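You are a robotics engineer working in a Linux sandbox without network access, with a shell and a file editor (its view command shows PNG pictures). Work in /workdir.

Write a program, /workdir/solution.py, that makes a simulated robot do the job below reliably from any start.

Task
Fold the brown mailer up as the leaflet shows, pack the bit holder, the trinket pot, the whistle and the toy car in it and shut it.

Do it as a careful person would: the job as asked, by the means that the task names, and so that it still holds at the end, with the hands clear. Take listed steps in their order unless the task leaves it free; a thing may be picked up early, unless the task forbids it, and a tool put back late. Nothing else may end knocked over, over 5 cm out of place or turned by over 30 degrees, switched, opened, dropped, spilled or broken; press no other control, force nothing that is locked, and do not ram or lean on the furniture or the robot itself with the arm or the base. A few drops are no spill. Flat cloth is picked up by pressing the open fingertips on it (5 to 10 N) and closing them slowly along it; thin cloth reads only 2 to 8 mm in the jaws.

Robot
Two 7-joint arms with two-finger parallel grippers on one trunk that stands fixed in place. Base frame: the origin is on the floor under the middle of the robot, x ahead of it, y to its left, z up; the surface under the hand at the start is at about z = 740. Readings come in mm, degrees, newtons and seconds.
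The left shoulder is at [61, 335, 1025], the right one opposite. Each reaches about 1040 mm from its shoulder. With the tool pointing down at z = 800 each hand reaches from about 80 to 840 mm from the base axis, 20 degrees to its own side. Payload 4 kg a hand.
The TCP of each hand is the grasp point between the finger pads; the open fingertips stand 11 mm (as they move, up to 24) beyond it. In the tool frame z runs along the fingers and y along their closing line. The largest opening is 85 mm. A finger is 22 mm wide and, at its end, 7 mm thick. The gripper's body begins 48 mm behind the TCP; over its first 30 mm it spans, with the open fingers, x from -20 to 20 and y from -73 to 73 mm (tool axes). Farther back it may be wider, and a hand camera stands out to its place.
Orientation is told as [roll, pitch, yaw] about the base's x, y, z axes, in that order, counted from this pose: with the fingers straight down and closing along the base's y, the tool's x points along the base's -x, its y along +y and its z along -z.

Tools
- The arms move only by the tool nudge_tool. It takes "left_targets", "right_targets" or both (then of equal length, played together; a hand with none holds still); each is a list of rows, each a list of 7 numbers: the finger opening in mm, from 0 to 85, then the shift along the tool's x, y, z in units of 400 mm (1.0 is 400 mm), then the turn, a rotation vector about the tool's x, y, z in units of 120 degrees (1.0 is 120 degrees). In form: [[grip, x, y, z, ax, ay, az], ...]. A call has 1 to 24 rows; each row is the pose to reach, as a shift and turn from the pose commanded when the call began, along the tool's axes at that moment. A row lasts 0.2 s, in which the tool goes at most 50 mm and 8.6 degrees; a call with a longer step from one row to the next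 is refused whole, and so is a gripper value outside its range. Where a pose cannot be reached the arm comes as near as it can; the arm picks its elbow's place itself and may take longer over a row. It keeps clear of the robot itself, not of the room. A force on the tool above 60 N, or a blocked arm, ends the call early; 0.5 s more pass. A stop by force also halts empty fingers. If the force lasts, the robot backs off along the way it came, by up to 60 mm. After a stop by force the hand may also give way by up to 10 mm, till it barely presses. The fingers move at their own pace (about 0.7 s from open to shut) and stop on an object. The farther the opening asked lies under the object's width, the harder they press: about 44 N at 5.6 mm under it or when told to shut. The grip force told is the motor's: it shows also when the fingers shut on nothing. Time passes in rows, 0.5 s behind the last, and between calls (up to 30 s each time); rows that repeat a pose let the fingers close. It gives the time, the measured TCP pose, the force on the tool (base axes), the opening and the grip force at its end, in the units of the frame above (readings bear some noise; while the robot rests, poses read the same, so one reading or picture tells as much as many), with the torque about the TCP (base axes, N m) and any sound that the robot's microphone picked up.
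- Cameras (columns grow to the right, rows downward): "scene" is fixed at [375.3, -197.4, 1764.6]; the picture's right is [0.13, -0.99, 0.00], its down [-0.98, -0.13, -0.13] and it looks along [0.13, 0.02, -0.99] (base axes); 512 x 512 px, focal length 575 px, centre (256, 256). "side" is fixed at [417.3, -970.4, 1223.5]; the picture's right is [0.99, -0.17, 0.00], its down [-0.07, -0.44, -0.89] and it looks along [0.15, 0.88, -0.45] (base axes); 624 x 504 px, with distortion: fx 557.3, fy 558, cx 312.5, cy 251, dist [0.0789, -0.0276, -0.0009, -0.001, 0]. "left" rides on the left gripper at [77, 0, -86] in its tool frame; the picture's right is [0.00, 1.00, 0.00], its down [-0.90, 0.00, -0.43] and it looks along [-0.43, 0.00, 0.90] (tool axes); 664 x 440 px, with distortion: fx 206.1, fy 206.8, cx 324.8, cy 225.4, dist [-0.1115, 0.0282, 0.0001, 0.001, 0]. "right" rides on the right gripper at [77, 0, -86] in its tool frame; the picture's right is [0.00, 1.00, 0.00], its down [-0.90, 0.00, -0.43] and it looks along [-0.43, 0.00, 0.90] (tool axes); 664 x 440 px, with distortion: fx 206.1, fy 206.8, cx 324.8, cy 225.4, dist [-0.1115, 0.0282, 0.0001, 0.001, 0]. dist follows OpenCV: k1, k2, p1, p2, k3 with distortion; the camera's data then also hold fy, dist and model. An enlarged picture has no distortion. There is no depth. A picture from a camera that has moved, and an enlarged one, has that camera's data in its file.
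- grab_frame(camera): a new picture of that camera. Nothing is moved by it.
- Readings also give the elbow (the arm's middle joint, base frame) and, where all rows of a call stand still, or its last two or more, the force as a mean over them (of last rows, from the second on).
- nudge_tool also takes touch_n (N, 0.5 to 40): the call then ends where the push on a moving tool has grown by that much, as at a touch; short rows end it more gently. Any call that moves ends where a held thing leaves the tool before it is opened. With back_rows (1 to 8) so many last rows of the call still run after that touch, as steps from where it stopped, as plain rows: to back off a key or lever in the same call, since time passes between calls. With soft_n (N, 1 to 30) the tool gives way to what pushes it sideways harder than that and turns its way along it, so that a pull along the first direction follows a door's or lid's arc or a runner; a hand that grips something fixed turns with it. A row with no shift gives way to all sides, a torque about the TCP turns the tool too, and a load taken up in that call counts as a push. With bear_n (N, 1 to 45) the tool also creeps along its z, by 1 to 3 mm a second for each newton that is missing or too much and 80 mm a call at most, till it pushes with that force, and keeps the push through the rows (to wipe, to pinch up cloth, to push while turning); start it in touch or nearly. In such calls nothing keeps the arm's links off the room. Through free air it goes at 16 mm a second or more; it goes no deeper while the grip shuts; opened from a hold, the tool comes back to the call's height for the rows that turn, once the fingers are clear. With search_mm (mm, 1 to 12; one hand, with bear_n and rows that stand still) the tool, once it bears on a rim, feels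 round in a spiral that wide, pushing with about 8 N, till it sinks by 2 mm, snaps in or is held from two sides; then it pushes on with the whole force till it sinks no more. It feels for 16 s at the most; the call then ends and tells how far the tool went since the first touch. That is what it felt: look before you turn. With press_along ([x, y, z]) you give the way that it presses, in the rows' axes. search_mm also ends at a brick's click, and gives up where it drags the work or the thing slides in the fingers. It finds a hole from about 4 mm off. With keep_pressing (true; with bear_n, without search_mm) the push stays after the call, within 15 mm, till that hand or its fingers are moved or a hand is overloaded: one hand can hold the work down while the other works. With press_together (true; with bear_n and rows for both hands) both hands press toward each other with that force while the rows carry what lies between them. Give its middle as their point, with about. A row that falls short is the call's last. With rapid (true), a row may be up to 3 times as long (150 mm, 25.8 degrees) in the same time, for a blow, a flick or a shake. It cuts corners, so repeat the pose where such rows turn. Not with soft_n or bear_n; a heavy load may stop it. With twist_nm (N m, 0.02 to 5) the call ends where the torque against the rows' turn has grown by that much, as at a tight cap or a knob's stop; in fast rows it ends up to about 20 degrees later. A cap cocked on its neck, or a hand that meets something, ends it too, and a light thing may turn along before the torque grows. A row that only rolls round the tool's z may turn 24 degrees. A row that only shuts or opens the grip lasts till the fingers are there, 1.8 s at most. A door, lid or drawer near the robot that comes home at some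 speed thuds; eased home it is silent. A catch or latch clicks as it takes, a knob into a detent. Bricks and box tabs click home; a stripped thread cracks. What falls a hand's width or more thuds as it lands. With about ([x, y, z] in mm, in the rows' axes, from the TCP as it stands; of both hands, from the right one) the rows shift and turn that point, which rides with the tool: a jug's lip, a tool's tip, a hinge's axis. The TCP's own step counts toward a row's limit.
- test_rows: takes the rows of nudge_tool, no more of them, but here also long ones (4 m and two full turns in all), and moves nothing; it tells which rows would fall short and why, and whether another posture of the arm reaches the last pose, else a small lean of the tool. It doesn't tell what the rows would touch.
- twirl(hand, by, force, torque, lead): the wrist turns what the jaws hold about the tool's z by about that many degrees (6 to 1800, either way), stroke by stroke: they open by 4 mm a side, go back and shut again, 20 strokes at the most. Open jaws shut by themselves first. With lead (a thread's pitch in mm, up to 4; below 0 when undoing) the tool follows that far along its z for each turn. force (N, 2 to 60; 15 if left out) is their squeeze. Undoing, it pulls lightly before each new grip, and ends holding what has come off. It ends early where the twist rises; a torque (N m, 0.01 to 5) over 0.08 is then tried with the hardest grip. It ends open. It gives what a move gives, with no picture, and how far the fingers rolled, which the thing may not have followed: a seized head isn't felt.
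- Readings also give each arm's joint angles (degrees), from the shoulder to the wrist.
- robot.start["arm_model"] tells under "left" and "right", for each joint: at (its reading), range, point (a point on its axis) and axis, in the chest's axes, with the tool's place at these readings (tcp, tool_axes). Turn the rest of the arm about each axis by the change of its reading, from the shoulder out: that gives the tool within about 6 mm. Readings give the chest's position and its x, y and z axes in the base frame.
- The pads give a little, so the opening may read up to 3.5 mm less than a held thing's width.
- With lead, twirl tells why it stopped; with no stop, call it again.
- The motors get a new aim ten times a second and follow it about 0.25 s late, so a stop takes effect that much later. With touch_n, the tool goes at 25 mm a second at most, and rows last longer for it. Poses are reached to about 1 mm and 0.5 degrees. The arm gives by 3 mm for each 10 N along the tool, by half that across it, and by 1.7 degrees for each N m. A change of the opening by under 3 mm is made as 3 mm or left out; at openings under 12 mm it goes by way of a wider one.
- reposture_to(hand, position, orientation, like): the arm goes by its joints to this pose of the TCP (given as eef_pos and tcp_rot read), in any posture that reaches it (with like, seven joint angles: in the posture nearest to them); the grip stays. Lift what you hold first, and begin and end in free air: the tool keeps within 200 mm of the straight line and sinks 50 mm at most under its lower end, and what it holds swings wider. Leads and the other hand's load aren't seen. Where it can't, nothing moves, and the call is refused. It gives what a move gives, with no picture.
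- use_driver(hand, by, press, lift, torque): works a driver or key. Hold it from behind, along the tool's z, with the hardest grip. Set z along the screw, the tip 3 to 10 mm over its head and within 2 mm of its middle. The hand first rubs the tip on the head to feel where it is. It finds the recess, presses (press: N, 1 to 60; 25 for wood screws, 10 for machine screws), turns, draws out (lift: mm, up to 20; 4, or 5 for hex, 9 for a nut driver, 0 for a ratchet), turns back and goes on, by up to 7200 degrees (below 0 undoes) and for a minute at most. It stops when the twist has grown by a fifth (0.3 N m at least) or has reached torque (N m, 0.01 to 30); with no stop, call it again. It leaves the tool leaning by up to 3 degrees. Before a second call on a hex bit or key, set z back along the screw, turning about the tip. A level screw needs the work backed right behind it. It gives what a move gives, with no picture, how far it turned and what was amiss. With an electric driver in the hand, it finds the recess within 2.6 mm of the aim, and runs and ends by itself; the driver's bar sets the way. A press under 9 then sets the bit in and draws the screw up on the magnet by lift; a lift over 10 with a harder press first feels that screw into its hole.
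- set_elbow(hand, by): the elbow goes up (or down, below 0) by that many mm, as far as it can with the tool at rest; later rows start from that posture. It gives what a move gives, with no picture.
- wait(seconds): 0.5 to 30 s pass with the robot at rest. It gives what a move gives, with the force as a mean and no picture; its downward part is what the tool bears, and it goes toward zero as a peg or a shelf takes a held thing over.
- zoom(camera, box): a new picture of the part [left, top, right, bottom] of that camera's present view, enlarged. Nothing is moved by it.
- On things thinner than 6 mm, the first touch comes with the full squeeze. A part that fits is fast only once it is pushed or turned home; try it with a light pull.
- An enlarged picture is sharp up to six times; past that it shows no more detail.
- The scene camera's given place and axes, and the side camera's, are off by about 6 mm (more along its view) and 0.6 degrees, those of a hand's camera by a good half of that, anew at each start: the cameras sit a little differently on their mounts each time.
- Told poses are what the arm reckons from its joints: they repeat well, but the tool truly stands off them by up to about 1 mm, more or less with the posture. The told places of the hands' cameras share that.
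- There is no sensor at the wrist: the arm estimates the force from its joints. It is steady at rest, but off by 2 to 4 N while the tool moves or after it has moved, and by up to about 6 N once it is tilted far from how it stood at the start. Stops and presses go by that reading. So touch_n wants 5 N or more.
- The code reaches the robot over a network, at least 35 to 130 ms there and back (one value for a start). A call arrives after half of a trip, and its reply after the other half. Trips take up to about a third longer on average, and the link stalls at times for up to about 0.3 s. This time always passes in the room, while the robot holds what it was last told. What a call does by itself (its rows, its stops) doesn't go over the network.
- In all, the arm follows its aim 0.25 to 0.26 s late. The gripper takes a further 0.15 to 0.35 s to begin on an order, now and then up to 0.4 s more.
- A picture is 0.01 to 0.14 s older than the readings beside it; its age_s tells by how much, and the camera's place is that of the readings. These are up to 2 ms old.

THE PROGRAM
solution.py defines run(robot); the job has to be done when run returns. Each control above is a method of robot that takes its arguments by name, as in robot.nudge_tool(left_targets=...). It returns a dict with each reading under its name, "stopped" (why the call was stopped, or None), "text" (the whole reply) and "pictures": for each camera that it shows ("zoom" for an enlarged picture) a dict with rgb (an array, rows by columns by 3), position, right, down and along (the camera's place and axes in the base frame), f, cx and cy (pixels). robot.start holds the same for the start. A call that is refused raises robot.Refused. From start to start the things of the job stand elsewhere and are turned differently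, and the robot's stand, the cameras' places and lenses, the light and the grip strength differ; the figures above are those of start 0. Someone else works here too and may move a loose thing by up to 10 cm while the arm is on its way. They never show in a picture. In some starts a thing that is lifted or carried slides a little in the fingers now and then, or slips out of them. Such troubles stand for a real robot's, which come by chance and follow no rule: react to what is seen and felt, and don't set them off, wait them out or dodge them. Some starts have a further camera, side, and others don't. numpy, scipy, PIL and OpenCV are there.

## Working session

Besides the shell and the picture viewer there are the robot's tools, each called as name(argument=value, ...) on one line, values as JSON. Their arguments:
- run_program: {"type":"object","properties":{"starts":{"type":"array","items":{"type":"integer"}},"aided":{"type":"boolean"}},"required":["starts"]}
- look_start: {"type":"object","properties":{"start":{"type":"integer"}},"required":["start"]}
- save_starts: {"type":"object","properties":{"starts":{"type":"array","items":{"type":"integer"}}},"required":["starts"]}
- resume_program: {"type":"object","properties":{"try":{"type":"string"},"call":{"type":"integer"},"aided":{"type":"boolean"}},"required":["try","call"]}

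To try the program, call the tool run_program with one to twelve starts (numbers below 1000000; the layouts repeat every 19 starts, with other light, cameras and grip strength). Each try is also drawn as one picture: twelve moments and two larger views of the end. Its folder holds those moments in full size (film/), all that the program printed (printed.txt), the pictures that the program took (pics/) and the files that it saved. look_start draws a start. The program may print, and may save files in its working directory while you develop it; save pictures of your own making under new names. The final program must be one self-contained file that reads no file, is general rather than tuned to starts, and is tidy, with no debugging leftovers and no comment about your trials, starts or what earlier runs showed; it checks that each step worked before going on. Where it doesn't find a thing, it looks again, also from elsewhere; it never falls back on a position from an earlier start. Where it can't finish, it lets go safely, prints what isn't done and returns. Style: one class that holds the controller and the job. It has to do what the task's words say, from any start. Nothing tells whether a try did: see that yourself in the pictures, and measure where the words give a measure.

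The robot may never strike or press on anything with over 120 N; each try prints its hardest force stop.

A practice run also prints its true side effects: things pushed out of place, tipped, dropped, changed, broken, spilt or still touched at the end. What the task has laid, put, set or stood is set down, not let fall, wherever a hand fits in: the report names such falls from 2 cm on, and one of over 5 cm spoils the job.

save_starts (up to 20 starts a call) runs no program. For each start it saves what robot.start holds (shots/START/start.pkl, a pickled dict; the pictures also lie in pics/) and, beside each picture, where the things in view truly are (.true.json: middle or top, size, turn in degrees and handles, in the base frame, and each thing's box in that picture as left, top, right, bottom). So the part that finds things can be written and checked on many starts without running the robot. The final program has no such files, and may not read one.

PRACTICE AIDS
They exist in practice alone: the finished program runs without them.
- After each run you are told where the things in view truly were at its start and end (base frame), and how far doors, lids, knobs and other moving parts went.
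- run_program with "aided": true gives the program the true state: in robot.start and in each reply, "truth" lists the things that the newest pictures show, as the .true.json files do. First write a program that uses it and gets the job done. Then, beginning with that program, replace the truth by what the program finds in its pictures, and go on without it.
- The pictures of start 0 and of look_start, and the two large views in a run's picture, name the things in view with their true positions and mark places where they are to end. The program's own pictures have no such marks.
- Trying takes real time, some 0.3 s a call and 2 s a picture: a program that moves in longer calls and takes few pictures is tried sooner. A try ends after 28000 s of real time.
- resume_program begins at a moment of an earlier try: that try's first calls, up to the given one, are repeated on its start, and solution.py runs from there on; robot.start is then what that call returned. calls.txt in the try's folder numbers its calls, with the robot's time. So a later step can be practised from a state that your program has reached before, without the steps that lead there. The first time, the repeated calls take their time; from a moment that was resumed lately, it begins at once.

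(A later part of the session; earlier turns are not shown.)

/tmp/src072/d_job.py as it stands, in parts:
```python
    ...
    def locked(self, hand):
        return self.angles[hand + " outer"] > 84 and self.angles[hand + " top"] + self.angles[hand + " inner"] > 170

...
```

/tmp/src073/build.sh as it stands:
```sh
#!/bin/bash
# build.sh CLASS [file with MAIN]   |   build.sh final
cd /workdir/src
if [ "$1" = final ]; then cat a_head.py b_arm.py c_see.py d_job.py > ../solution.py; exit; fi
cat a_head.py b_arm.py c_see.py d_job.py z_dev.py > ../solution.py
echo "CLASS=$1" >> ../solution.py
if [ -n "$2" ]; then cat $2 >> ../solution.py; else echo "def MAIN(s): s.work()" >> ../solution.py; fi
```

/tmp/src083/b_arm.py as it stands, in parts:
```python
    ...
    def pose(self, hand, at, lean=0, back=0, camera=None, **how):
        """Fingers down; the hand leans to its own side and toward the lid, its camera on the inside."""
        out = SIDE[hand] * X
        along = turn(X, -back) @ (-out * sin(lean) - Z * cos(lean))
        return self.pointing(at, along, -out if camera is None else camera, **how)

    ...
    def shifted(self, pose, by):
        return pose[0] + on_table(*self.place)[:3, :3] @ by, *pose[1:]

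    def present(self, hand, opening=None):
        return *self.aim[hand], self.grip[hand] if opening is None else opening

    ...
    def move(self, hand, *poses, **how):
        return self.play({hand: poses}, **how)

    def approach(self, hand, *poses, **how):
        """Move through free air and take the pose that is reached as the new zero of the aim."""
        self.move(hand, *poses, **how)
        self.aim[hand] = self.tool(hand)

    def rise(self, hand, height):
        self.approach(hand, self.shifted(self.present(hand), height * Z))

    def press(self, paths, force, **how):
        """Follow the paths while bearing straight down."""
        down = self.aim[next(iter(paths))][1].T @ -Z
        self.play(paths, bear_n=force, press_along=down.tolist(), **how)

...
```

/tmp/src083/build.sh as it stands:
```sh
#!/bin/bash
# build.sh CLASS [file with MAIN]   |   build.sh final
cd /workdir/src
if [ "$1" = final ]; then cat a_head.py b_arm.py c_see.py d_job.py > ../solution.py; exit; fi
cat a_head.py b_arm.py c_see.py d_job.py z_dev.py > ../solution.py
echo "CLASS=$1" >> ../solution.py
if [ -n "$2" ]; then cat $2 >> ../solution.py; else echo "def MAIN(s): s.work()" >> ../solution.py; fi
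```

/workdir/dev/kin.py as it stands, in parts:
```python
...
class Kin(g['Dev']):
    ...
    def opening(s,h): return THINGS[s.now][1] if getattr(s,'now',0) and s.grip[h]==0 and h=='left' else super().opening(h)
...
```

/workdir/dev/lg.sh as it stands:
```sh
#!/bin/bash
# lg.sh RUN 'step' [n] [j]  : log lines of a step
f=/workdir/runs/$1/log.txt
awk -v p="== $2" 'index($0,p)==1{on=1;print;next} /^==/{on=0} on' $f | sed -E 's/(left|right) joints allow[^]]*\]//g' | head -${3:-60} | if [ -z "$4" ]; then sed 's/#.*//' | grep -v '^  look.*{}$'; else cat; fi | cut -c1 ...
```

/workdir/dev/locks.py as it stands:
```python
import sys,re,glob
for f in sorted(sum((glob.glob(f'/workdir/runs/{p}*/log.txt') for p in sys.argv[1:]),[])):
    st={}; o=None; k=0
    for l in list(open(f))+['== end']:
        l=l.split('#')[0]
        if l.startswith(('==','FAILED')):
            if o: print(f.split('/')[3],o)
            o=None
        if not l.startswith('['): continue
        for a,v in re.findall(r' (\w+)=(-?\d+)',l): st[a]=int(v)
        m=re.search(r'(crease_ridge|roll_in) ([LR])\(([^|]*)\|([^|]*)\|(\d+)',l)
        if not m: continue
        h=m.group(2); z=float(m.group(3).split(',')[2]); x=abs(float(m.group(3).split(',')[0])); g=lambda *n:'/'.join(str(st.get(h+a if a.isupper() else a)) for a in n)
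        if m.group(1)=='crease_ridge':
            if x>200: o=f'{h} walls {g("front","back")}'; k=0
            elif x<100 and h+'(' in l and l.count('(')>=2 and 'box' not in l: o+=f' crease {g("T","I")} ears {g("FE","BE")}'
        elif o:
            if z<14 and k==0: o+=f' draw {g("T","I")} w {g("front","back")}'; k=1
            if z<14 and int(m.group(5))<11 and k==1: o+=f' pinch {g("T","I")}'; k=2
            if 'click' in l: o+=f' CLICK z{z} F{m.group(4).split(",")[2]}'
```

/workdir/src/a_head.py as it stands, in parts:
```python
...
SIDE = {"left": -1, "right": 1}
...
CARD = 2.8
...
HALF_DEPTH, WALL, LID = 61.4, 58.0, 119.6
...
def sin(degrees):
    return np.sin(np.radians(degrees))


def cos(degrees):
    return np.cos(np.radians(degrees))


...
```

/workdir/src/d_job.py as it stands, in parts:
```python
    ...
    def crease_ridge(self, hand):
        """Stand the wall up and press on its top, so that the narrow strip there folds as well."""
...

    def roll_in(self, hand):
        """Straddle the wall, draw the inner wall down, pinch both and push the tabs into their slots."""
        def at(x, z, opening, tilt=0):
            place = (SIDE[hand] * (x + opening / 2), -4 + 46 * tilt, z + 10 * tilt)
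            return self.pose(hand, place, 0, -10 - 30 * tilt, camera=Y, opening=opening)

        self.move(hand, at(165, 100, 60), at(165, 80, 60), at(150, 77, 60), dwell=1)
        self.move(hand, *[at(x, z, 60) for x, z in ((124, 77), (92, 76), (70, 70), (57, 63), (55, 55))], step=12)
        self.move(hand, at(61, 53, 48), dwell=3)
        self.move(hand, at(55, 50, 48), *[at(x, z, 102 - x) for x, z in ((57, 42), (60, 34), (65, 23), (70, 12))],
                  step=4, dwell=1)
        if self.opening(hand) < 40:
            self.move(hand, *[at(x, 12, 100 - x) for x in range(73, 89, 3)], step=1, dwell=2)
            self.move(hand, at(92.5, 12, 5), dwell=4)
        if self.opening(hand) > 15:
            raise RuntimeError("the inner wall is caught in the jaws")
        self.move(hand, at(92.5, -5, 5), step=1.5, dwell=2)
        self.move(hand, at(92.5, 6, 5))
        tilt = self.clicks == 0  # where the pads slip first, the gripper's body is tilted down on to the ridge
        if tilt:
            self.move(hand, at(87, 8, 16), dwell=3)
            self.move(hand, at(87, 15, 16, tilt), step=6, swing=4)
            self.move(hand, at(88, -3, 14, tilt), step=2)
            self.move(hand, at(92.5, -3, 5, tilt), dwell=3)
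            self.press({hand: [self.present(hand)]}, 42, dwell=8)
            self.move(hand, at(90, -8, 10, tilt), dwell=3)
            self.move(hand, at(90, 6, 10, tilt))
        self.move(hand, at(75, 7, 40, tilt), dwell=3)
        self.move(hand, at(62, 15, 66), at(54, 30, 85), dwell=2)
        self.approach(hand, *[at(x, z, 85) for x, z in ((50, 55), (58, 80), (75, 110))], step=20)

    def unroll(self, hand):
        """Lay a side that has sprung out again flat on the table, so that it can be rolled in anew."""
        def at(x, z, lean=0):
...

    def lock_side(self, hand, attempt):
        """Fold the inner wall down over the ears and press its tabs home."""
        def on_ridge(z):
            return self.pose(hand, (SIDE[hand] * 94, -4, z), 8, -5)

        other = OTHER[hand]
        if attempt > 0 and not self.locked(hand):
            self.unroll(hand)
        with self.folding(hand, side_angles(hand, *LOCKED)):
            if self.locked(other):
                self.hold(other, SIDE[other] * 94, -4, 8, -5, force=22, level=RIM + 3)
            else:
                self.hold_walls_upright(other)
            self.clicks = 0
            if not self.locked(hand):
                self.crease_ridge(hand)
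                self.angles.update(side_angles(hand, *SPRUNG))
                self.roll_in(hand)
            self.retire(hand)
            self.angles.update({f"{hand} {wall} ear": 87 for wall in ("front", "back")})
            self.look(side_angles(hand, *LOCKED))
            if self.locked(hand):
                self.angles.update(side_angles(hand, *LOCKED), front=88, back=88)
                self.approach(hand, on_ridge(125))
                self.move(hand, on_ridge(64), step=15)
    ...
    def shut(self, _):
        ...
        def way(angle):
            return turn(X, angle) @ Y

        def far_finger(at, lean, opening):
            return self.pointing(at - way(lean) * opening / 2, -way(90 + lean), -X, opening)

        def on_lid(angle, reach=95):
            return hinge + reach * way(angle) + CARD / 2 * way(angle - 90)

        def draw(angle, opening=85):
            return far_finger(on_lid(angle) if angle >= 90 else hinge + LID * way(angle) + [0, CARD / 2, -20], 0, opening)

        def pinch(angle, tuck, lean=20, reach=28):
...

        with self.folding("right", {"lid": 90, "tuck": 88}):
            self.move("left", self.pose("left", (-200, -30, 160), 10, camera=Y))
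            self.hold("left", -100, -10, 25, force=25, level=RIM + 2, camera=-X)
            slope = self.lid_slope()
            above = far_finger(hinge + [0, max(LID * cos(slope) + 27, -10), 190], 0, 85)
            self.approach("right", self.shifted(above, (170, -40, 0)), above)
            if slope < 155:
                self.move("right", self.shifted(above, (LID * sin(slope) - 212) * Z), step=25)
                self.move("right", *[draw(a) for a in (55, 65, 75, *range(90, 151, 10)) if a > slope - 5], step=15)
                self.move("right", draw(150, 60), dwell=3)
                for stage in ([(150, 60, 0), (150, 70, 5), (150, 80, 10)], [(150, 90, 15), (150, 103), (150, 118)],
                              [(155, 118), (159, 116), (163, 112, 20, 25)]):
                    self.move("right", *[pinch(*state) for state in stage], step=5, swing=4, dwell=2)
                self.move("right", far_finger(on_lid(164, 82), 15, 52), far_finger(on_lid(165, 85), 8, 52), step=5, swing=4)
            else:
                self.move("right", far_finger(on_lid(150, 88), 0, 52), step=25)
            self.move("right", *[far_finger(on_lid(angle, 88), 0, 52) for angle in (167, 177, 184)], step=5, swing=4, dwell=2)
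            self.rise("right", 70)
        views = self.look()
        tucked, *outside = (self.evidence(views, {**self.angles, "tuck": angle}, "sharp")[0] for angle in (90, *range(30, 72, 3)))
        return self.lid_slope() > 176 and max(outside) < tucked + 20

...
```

```bash
cd /workdir; dev/lg.sh 083_start64 'locking the right' 32 j | cut -c1-250; python3 dev/locks.py 083
```

```text
== locking the right inner wall call 284
[285] 490 hold L(-94.9,-3.2,124.1|0,-1,-0|0)  # [62, 46, 47, 80, -42, 63, 84] [-44, 35, -44, 95, 5, 58, 90] [208, 61, 1312]
  look 43 q [0.62] [520.4, -139.1, -91.6] err [0.1, -0.6, 0.4] {} 1.1s
[288] 492 hold L(-93.3,-3.3,87.1|0,-1,-1|0)  # [62, 48, 46, 83, -46, 57, 87] [-44, 35, -44, 95, 5, 58, 90] [216, 50, 1299]
[289] 493 hold L(-93.1,-3.7,65.9|0,-1,0|0)  # [61, 50, 44, 84, -47, 55, 88] [-44, 35, -44, 95, 5, 58, 90] [221, 47, 1291]
[290] 494 hold L(-91.8,-4.1,61.2|-3,-7,22|0)  # [61, 50, 43, 85, -47, 54, 89] [-44, 35, -44, 95, 5, 58, 90] [224, 48, 1289]
[291] 496 hold L(-91.9,-4.1,61.2|-1,-2,22|0)  # [61, 49, 43, 86, -48, 53, 89] [-44, 35, -44, 95, 5, 58, 90] [223, 49, 1292]
  look 44 q [0.6] [520.6, -138.6, -91.7] err [-0.4, -0.4, 0.3] {} 0.8s
[294] 499 crease_ridge R(216.0,-4.5,49.7|-2,-1,2|0)  # [61, 49, 43, 86, -48, 53, 89] [-55, 56, -47, 99, 5, 43, 107] [223, 49, 1292]
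[295] 504 crease_ridge R(92.8,-3.0,63.0|3,-5,30|0) RBE=88 RFE=88 RO=79 RT=77 RI=37 # [61, 49, 43, 86, -48, 53, 89] [-9, 35, -23, 107, 12, 32, 68] [223, 49, 1292]
[296] 506 crease_ridge L(-91.5,-4.3,61.2|-0,-1,21|0) R(93.1,-2.7,61.4|3,-5,28|0) RO=78 RT=91 RI=16 # [61, 50, 43, 86, -48, 53, 89] [-9, 36, -23, 107, 13, 32, 68] [223, 49, 1292]
[297] 508 crease_ridge R(170.2,-3.8,80.2|-2,0,-0|0) RFE=83 RO=40 RT=49 RI=38 # [61, 49, 43, 86, -48, 53, 89] [-22, 34, -27, 107, 11, 36, 79] [223, 49, 1292]
[298] 512 roll_in R(179.9,-4.3,77.6|0,2,-0|60)  # [61, 49, 43, 86, -48, 53, 89] [5, 29, 5, 113, -4, 27, 1] [223, 49, 1292]
[299] 515 roll_in R(85.2,-3.4,55.7|-0,2,3|60) RBE=83 RT=71 RI=51 # [61, 49, 43, 86, -48, 53, 89] [21, 33, 8, 111, -4, 25, -12] [223, 49, 1292]
[300] 516 roll_in R(87.7,-3.8,56.1|4,-0,6|50) RBE=87 RFE=87 RO=43 RI=50 # [61, 49, 43, 86, -48, 53, 89] [21, 33, 8, 111, -3, 26, -12] [223, 49, 1292]
[301] 519 roll_in R(96.4,-2.9,50.6|2,1,6|33) LT=83 RBE=84 RFE=84 RO=35 RT=112 RI=8 box=(522,-136,-92,0) stops so far: 1, the hardest at 64 N stopped in row 11 (right hand): the force on the tool passed its limit at 64 N (the readi
LETGO RuntimeError: stopped in row 11 (right hand): the force on the tool passed its limit at 64 N (the readings are from after the stop); the commanded pos
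[302] 520 let_go R(91.3,-14.5,117.8|-1,1,-1|32) RT=68 RI=5 stops so far: 1, the hardest at 64 N # [61, 49, 43, 86, -47, 52, 89] [25, 25, 12, 109, -1, 37, -15] [223, 50, 1293]
[303] 522 let_go L(-102.4,-10.2,129.2|0,-0,-2|0) RBE=85 stops so far: 1, the hardest at 64 N # [63, 43, 47, 85, -42, 59, 86] [25, 25, 12, 109, -1, 37, -15] [200, 72, 1327]
[304] 525 retire R(200.3,-14.9,165.9|-1,1,0|0)  stops so far: 1, the hardest at 64 N # [63, 43, 47, 85, -42, 59, 86] [-36, 31, -31, 96, -4, 58, 99] [200, 72, 1327]
[305] 526 retire L(-200.1,-14.9,165.8|0,0,-1|0) RO=38 stops so far: 1, the hardest at 64 N # [45, 35, 43, 92, -48, 66, 106] [-36, 31, -31, 96, -4, 58, 99] [239, 159, 1366]
  look 45 q [0.6] [521.9, -136.7, -91.9] err [0.7, -0.1, 0.1] {RO=37/38, RT=83/68, RI=104/5, front=88, back=90, lid=-18} 3.1s
FAILED locking the right inner wall
[308] 531 hold L(-40.4,0.7,124.6|1,-0,-1|0) back=89 front=89 stops so far: 1, the hardest at 64 N # [54, 47, 39, 77, -52, 64, 89] [-36, 31, -31, 96, -4, 58, 99] [247, 82, 1308]
  look 46 q [0.56] [521.7, -136.9, -92.0] err [0.9, -0.3, 0.0] {} 0.9s
[311] 534 hold L(-39.2,-0.5,79.7|1,-0,-1|0)  stops so far: 1, the hardest at 64 N # [53, 50, 37, 79, -56, 60, 93] [-36, 31, -31, 96, -4, 58, 99] [259, 70, 1289]
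[312] 536 hold L(-39.3,-1.2,8.4|0,-1,-2|0)  stops so far: 1, the hardest at 64 N # [52, 56, 34, 82, -61, 53, 99] [-36, 31, -31, 96, -4, 58, 99] [281, 55, 1254]
[313] 537 hold L(-38.9,-0.7,5.9|-6,-10,29|0) box=(523,-137,-92,0) stops so far: 1, the hardest at 64 N # [51, 56, 33, 82, -61, 52, 100] [-36, 31, -31, 96, -4, 58, 99] [283, 57, 1254]
[314] 538 hold L(-39.0,-0.7,6.0|-2,-3,29|0)  stops so far: 1, the hardest at 64 N # [51, 56, 32, 83, -62, 51, 101] [-36, 31, -31, 96, -4, 58, 99] [283, 59, 1257]
  look 47 q [0.63] [521.7, -137.0, -91.8] err [0.0, -1.3, 0.2] {} 1.2s
[317] 542 unroll R(61.3,-1.0,63.8|-1,-0,-0|0)  stops so far: 1, the hardest at 64 N # [51, 56, 32, 83, -62, 51, 101] [-16, 41, -28, 102, -1, 37, 84] [283, 59, 1257]
[318] 546 unroll R(198.3,0.7,3.3|-5,0,7|0) RO=0 RT=9 RI=-10 stops so far: 1, the hardest at 64 N # [51, 56, 32, 83, -62, 51, 101] [-9, 43, -12, 103, 13, 34, 77] [283, 59, 1257]
083_start58 L walls 86/86 crease 80/33 ears 90/90 draw 71/104 w 86/86 pinch 75/105 CLICK z12.9 F9
083_start58 R walls 88/88 crease 93/86 ears 90/90 draw 98/60 w 88/88 pinch 71/109 CLICK z9.3 F29
083_start60 L walls 85/86 crease 82/31 ears 90/90 draw 98/59 w 85/86 pinch 81/100 CLICK z7.0 F18
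083_start60 R walls 88/88 crease 83/96 ears 90/90 draw 98/59 w 88/88 pinch 71/109 CLICK z6.5 F22
083_start61 L walls 87/87 crease 82/30 ears 90/90 draw 98/59 w 87/87 pinch 71/109 CLICK z12.8 F10
083_start61 R walls 88/88 crease 93/87 ears 90/90 draw 98/58 w 88/88 pinch 71/109 CLICK z4.8 F20
083_start62 L walls 87/86 crease 83/33 ears 90/90 draw 96/61 w 87/86 pinch 70/110 CLICK z4.5 F21
083_start62 R walls 88/87 crease 83/96 ears 90/90 draw 98/58 w 88/87 pinch 72/109 CLICK z4.4 F21
083_start64 L walls 88/87 draw 98/59 w 88/87 pinch 71/109 CLICK z5.4 F19
083_start64 R walls 88/88 crease 82/97 ears 90/90
083_start64 R walls 89/89 crease 83/96 ears 90/90 draw 100/80 w 89/89 pinch 98/85
083_start64 R walls 89/89 crease 83/96 ears 90/90 draw 98/82 w 89/89 pinch 97/83
083_start64 R walls 88/89 crease 83/96 ears 90/90 draw 96/83 w 88/89 pinch 95/84
083_start66 L walls 86/84 crease 80/33 ears 90/90 draw 70/106 w 86/84 pinch 70/110 CLICK z5.3 F1
083_start66 R walls 90/88 crease 81/98 ears 90/90 draw 98/60 w 90/88 pinch 70/110 CLICK z4.4 F22
083_start67 L walls 87/85 crease 82/31 ears 90/90 draw 81/99 w 87/85 pinch 81/99 CLICK z13.5 F34
083_start67 R walls 90/88 crease 83/96 ears 90/90 draw 98/59 w 90/88 pinch 71/109 CLICK z6.3 F24
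083_start69 L walls 88/85 crease 82/33 ears 90/90 draw 98/58 w 88/85 pinch 71/109 CLICK z8.6 F23
083_start69 R walls 89/89 crease 82/97 ears 90/90 draw 98/59 w 89/89 pinch 71/109 CLICK z5.2 F21
```

```bash
cd /workdir; dev/lg.sh 083_start64 'locking the right' 75 | tail -n +40 | sed -E 's/stops so far: [0-9], the hardest at [0-9]+ N//' | head -26 | cut -c1-200; dev/lg.sh 083_start58 'locking the left' 60 | grep -E 'roll_in|crease' | cut -c1-170;  dev/lg.sh 083_start66 'locking the left' 60 | grep -E 'roll_in|crease' | cut -c1-170
```

```text
[327] 564 hold L(-94.8,-3.4,125.1|0,-0,-1|0)   
  look 49 q [0.68] [520.7, -135.9, -91.8] err [0.9, -0.3, 0.2] {} 1.0s
[330] 566 hold L(-93.1,-4.8,87.1|1,-0,0|0)   
[331] 567 hold L(-92.7,-4.9,66.8|0,1,-1|0)   
[332] 568 hold L(-91.4,-5.0,61.3|-2,-7,22|0) box=(521,-136,-92,0)  
[333] 569 hold L(-91.8,-4.8,61.4|1,-1,21|0)   
  look 50 q [0.66] [520.8, -135.8, -91.9] err [-0.2, -0.2, 0.1] {} 0.9s
[336] 572 crease_ridge R(215.1,-4.5,49.4|-2,1,-1|0) LI=96 RO=12  
[337] 577 crease_ridge R(93.0,-3.7,47.8|-0,2,1|0) RO=13 RT=47 RI=43  
[338] 580 crease_ridge L(-91.4,-5.1,61.3|1,-1,23|0) R(93.1,-3.7,48.0|-0,2,1|0)   
[339] 582 crease_ridge R(170.4,-4.2,79.7|-3,0,-2|0) RT=35 RI=34  
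[340] 585 roll_in R(179.9,-4.0,77.0|1,2,0|60)   
[341] 588 roll_in R(85.1,-3.5,54.7|-2,1,3|61) RT=72 RI=56  
[342] 590 roll_in R(85.2,-3.5,52.8|-1,1,2|49) RBE=80 RFE=81 RO=16 RT=76 RI=57  
[343] 593 roll_in R(86.7,-3.7,12.1|-1,0,4|32) RBE=91 RFE=91 RO=2 RT=100 RI=80  
[344] 597 roll_in R(94.6,-3.8,11.9|-3,1,2|12) RBE=93 RFE=93 RO=5 RT=101 RI=79  
[345] 599 roll_in R(95.5,-3.6,11.6|-3,0,1|11) RBE=90 RFE=90 RO=1 RT=98 RI=82  
[346] 602 roll_in R(95.3,-3.5,7.2|-0,-6,28|4) RO=0 RI=85  
[347] 603 roll_in R(95.3,-3.4,7.7|-2,-1,6|4)   
[348] 604 roll_in R(95.0,-3.8,8.6|-3,1,2|16)   
[349] 607 roll_in R(95.4,42.3,25.6|0,-0,1|17) RO=4 RT=94 RI=77  
[350] 609 roll_in R(95.4,42.1,12.9|1,-3,15|14) RBE=92 RFE=92 RO=0 RT=103 RI=81  
[351] 611 roll_in R(95.8,42.7,12.6|2,-2,14|6)   
[352] 613 roll_in R(95.9,42.6,12.4|4,-11,43|6) RI=80 box=(522,-136,-92,0)  
[353] 614 roll_in R(93.1,43.0,13.2|0,-2,6|10) RT=104 box=(523,-136,-92,0)  stopped in row 3 (right hand): the force on the tool passed its limit at 62 N (the readings are from after the stop); t
LETGO RuntimeError: stopped in row 3 (right hand): the force on the tool passed its limit at 62 N (the readings are from after the stop); the commanded pose
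[263] 432 crease_ridge L(-213.8,-4.6,49.8|2,-1,0|0) LO=42 RO=27 
[264] 436 crease_ridge L(-90.2,-3.1,61.1|-2,-4,17|0) LBE=90 LFE=90 LO=90 LT=77 LI=33 RBE=85 RFE=84 RO=33 box=(509,-192,-91,0) 
[265] 439 crease_ridge L(-90.0,-3.1,60.8|-2,-4,18|0) R(105.6,0.3,52.2|1,-0,6|56) LT=80 
[266] 441 crease_ridge L(-169.8,-4.0,80.1|0,-1,-0|0) LFE=83 LO=51 LT=43 
[267] 444 roll_in L(-180.4,-3.9,76.8|1,2,-4|60) LO=50 
[268] 447 roll_in L(-84.7,-3.7,55.3|-1,-0,0|60) LFE=90 LO=90 LT=65 LI=44 
[269] 449 roll_in L(-84.7,-3.5,53.8|-1,-0,0|48) LBE=89 LFE=89 LO=84 LT=69 LI=48 
[270] 452 roll_in L(-83.9,-3.6,14.4|4,-1,5|32) LO=89 LT=95 LI=66 
[271] 456 roll_in L(-91.5,-4.2,13.7|4,0,4|14) LBE=90 LFE=90 LO=90 LT=71 LI=104 RBE=80 RFE=79 RO=31 box=(509,-186,-91,0) 
[272] 458 roll_in L(-93.7,-3.9,14.0|2,-1,5|9) LT=70 LI=110 RBE=79 RFE=78 RO=30 box=(509,-185,-91,0) 
[273] 461 roll_in L(-93.7,-3.9,13.2|-3,-7,30|9) LT=75 LI=105 
[274] 462 roll_in L(-93.7,-3.9,13.1|2,-2,12|9) LT=76 LI=104 
[275] 463 roll_in L(-95.4,-4.1,8.1|0,0,-1|16) LT=78 LI=101 
[276] 466 roll_in L(-94.7,42.8,25.7|-0,2,-2|16)  
[277] 468 roll_in L(-94.0,41.9,12.9|-0,-2,9|13) LT=81 LI=98 RO=28 heard: click, click 
[278] 470 roll_in L(-93.7,41.9,12.8|-1,-2,10|10) LT=83 
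[279] 472 roll_in L(-93.4,42.2,11.8|-6,-10,42|10) LT=89 LI=91 
[280] 474 roll_in L(-93.0,41.3,9.7|-8,-14,55|10) LT=94 LI=86 
[281] 475 roll_in L(-93.2,41.5,10.2|-4,-7,33|10)  
[282] 476 roll_in L(-93.0,40.8,12.3|-6,-10,34|40)  
[283] 478 roll_in L(-98.3,-3.3,4.5|-1,2,2|86) LT=93 RBE=78 RO=22 RT=3 box=(499,-185,-87,0) 
[284] 480 roll_in L(-118.3,-3.9,83.8|1,1,-1|85) LW=-1 
[244] 396 crease_ridge L(-215.6,-4.2,50.5|3,2,2|0) LO=44 RO=27 
[245] 401 crease_ridge L(-89.9,-3.2,60.3|-2,-6,20|0) LBE=90 LFE=90 LO=90 LT=79 LI=33 RBE=86 RFE=88 RO=40 box=(522,-140,-94,0) 
[246] 403 crease_ridge L(-89.8,-3.1,60.2|-2,-5,19|0) R(104.0,1.6,52.9|0,-0,6|55) LT=80 
[247] 405 crease_ridge L(-168.7,-3.9,79.9|2,-1,1|0) LO=51 LT=44 
[248] 409 roll_in L(-179.3,-3.8,76.8|-0,-0,2|60) LFE=86 LO=50 
[249] 412 roll_in L(-84.1,-4.6,55.5|-0,-0,4|60) LFE=90 LO=90 LT=64 LI=44 
[250] 414 roll_in L(-83.9,-4.2,53.8|-0,-0,4|48) LBE=89 LFE=89 LO=83 LT=69 LI=47 
[251] 417 roll_in L(-83.1,-4.4,14.1|5,0,7|33) LBE=90 LFE=90 LO=89 LT=94 LI=67 box=(522,-139,-94,0) 
[252] 421 roll_in L(-90.8,-4.2,13.7|5,2,3|13) LO=90 LT=70 LI=106 RBE=84 RFE=86 RO=39 RT=6 box=(523,-133,-94,0) 
[253] 423 roll_in L(-92.3,-4.0,13.7|6,2,6|9) LI=110 
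[254] 426 roll_in L(-92.2,-2.1,5.1|3,-3,18|9) LT=80 LI=101 
[255] 427 roll_in L(-93.0,-4.1,5.3|6,2,1|9) LI=100 box=(522,-133,-94,0) heard: click, click 
[256] 429 roll_in L(-94.0,-3.5,7.2|2,-1,0|40) LI=99 box=(522,-133,-94,1) 
[257] 430 roll_in L(-95.9,-4.2,30.2|2,0,0|85)  
[258] 432 roll_in L(-116.8,-3.9,111.0|2,-0,1|85)  
```

```bash
cd /workdir; python3 - <<'E'
p='src/d_job.py'; s=open(p).read()
old=s[s.index('    def roll_in(self, hand):'):s.index('    def lock_side(')]
new='''    def roll_in(self, hand):
        """Straddle the wall, draw the inner wall down, pinch both and push the tabs into their slots."""
        def at(x, z, opening, lean=0, tilt=0):
            """The pose with the tip of the inner finger at (x, z)."""
            place = (SIDE[hand] * (x + opening / 2 * cos(lean)), -4 + 46 * tilt, z - opening / 2 * sin(lean) + 10 * tilt)
            return self.pose(hand, place, lean, -10 - 30 * tilt, camera=Y, opening=opening)

        self.approach(hand, at(165, 105, 48, 40), at(160, 62, 48, 40), dwell=1)
        self.move(hand, *[at(x, z, 48, 40) for x, z in ((121, 58), (108, 61), (100, 69), (90, 71))],
                  at(72, 67, 48, 27), at(58, 59, 48, 12), at(56, 54, 48), step=8, swing=4, dwell=1)
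        self.move(hand, at(55, 50, 48), *[at(x, z, 102 - x) for x, z in ((57, 42), (60, 34), (65, 23), (70, 12))],
                  step=4, dwell=1)
        if self.opening(hand) < 40:
            self.move(hand, *[at(x, 12, 100 - x) for x in range(73, 89, 3)], step=1, dwell=2)
            self.move(hand, at(92.5, 12, 5), dwell=4)
        if self.opening(hand) > 15:
            raise RuntimeError("the inner wall is caught in the jaws")
        self.move(hand, at(92.5, -5, 5), step=1.5, dwell=2)
        self.move(hand, at(92.5, 6, 5))
        tilt = self.clicks == 0  # where the pads slip first, the gripper's body is tilted down on to the ridge
        if tilt:
            self.move(hand, at(87, 8, 16), dwell=3)
            self.move(hand, at(87, 15, 16, tilt=1), step=6, swing=4)
            self.move(hand, at(88, -3, 14, tilt=1), step=2)
            self.move(hand, at(92.5, -3, 5, tilt=1), dwell=3)
            self.press({hand: [self.present(hand)]}, 20 if self.clicks else 42, dwell=8)
            self.move(hand, self.present(hand, 22), dwell=3)
            self.rise(hand, 30)
        self.move(hand, at(75, 7, 40, tilt=tilt), dwell=3)
        self.move(hand, at(62, 15, 66), at(54, 30, 85), dwell=2)
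        self.approach(hand, *[at(x, z, 85) for x, z in ((50, 55), (58, 80), (75, 110))], step=20)

'''
s=s.replace(old,new)
s=s.replace("""        if attempt > 0 and not self.locked(hand):
            self.unroll(hand)
""","")
s=s.replace("""            if not self.locked(hand):
                self.crease_ridge(hand)
                self.angles""","""            if self.angles[hand + " top"] < 25:
                self.crease_ridge(hand)
            if not self.locked(hand):
                self.angles""")
s=s.replace("""            return far_finger(on_lid(angle) if angle >= 90 else hinge + LID * way(angle) + [0, CARD / 2, -20], 0, opening)
""","""            return far_finger(on_lid(angle, np.interp(angle, [90, 110], [101, 95])), 0, opening)
""")
s=s.replace("""                self.move("right", self.shifted(above, (LID * sin(slope) - 212) * Z), step=25)
                self.move("right", *[draw(a) for a in (55, 65, 75, *range(90, 151, 10)) if a > slope - 5], step=15)
""","""                self.move("right", self.shifted(above, -89 * Z), step=25)  # any lower, the tuck flap catches in the jaws
                self.move("right", *[draw(angle) for angle in range(90, 151, 10) if angle > slope - 5], step=12)
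""")
s=s.replace('self.rise("right", 70)','self.rise("right", 120)')
open(p,'w').write(s)
E
src/build.sh Dev; (LEAF=265 python3 dev/kin.py 0 1 2 3 4 5 6 7 8 9 2>&1 | grep -v '^The' | cut -c1-330) & (LEAF=265 python3 dev/kin.py 10 11 12 13 14 15 16 17 18 2>&1 | grep -v '^The' | cut -c1-330); wait; cat dev/vis.py | head -60; sed -n 1,30p dev/looks.py
```

```text
10 t 661 tray [555.5 270. ] elbow>120: {} bad {}
11 t 660 tray [556.5 169.5] elbow>120: {} bad {}
12 t 674 tray [459.5 165.5] elbow>120: {} bad {}
13 t 660 tray [451.5 238.5] elbow>120: {} bad {}
14 t 684 tray [513. 181.] elbow>120: {} bad {}
15 t 665 tray [506. 113.] elbow>120: {} bad {}
16 t 671 tray [554.5 164. ] elbow>120: {} bad {}
17 t 664 tray [502.5  71.5] elbow>120: {} bad {}
18 t 651 tray [551.5 175. ] elbow>120: {} bad {}
0 t 706 tray [505.5  70. ] elbow>120: {} bad {}
1 t 665 tray [509.  132.5] elbow>120: {} bad {}
2 t 665 tray [510.  137.5] elbow>120: {} bad {}
3 t 665 tray [505.5 170. ] elbow>120: {} bad {}
4 t 666 tray [503.5 137.5] elbow>120: {} bad {}
5 t 656 tray [456.5 177. ] elbow>120: {} bad {}
6 t 650 tray [447.5 218. ] elbow>120: {} bad {}
7 t 675 tray [505.5 164. ] elbow>120: {} bad {}
8 t 676 tray [406.  165.5] elbow>120: {} bad {('locking the right inner wall', 'right'): '[ 20.  43.  -7. 144. -27. -48.   2.]', ('folding the right wing', 'right'): '[ -4.  26.  -9. 128. -88.  19. 175.]'}
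9 t 655 tray [502.5 178. ] elbow>120: {} bad {}
import sys,os,time,glob; sys.path.insert(0,'/workdir/dev')
os.environ['OMP_NUM_THREADS']=os.environ['OPENBLAS_NUM_THREADS']='1'
from looks import *
cv2.setNumThreads(1)
G={}; exec(''.join(open('/workdir/src/'+f).read() for f in('a_head.py','b_arm.py','c_see.py','d_job.py','z_dev.py')),G); globals().update({k:v for k,v in G.items() if k not in('load','mont')})
def undist(v):
    if v.get('dist') is None: return v
    K=np.array([[v['f'],0,v['cx']-.5],[0,v['fy'],v['cy']-.5],[0,0,1]]); f=v['f']*.92; N=np.array([[f,0,v['cx']-.5],[0,f,v['cy']-.5],[0,0,1]])
    return {**v,'rgb':cv2.undistort(v['rgb'],K,np.array(v['dist']),None,N),'f':f,'dist':None}
class Rb: pass
def packer(d):
    r=Rb(); r.start={**d['readings'],'pictures':{h:d['views'][0] for h in HANDS}}; return MailerPacker(r)
def views(s,d,idx=None):
    s.readings=d['readings']
    return [s.view_of(undist(v),v["hand"] if v["hand"] in HANDS else "left") for i,v in enumerate(d["views"]) if idx is None or i in idx]
def truth(d,seen=False):
    T=d['truth']; m=T['brown mailer']
    return np.array([*m['centre'][:2],m['yaw']],float),{v:T['brown mailer '+k]['now'] for k,v in TRUE.items() if 'brown mailer '+k in T and (not seen or 'brown mailer '+k in d['seen'])}
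def overlay(s,v,k=2):
    mv=fold(s.angles,on_table(*s.place)); P,W=folded_marks(mv); seen=s.seen_marks(v,mv); im=cv2.resize(v['rgb'],None,fx=k,fy=k,interpolation=cv2.INTER_CUBIC)
    a=agreement(v,v['sharp'],P[seen],W[seen])
    for p,x in zip(project(v,P[seen]),a): cv2.circle(im,(int(((p.real+.5)*k-.5)*16),int(((p.imag+.5)*k-.5)*16)),18,(0,0,255) if x>.3 else (255,0,0),-1,cv2.LINE_AA,4)
    return im
RUNS=[os.path.basename(p) for p in sorted(glob.glob('/workdir/runs/*')) if os.path.exists(p+'/look003.pkl')]
import sys,glob,pickle,numpy as np,cv2
def load(run,n):
    d=pickle.load(open(sorted(glob.glob(f'/workdir/runs/{run}*'))[-1]+f'/look{n:03d}.pkl','rb'))
    for v in d['views']: v['rgb']=cv2.imdecode(v['rgb'],1)[...,::-1].copy()
    return d
def mont(ims,nc,sz,path='/workdir/pics/m.png'):
    ims=[cv2.resize(i,None,fx=sz/max(i.shape[:2]),fy=sz/max(i.shape[:2]),interpolation=cv2.INTER_AREA if sz<max(i.shape[:2]) else cv2.INTER_CUBIC) for i in ims]
    h=max(i.shape[0] for i in ims); W=np.zeros((h*((len(ims)+nc-1)//nc),sz*nc,3),'u1')
    for k,i in enumerate(ims): W[k//nc*h:k//nc*h+i.shape[0],k%nc*sz:k%nc*sz+i.shape[1]]=i
    cv2.imwrite(path,W[...,::-1])
if __name__=='__main__':
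    if len(sys.argv)==2:
        for f in sorted(glob.glob(sorted(glob.glob(f'/workdir/runs/{sys.argv[1]}*'))[-1]+'/look*.pkl')):
            d=pickle.load(open(f,'rb')); print(f[-7:-4],d['step'][:22],d.get('tag',''),'F' if d.get('folded') else '',end=' | ')
    else:
        ims=[]
        for a in sys.argv[4:]:
            n,_,k=a.partition(':'); d=load(sys.argv[1],int(n))
            for i,v in enumerate(d['views']):
                if k and str(i) not in k: continue
                im=v['rgb'].copy(); cv2.putText(im,f'{n}:{i}',(5,25),0,0.9,(255,255,0),2); ims.append(im)
        mont(ims,int(sys.argv[2]),int(sys.argv[3]))
```

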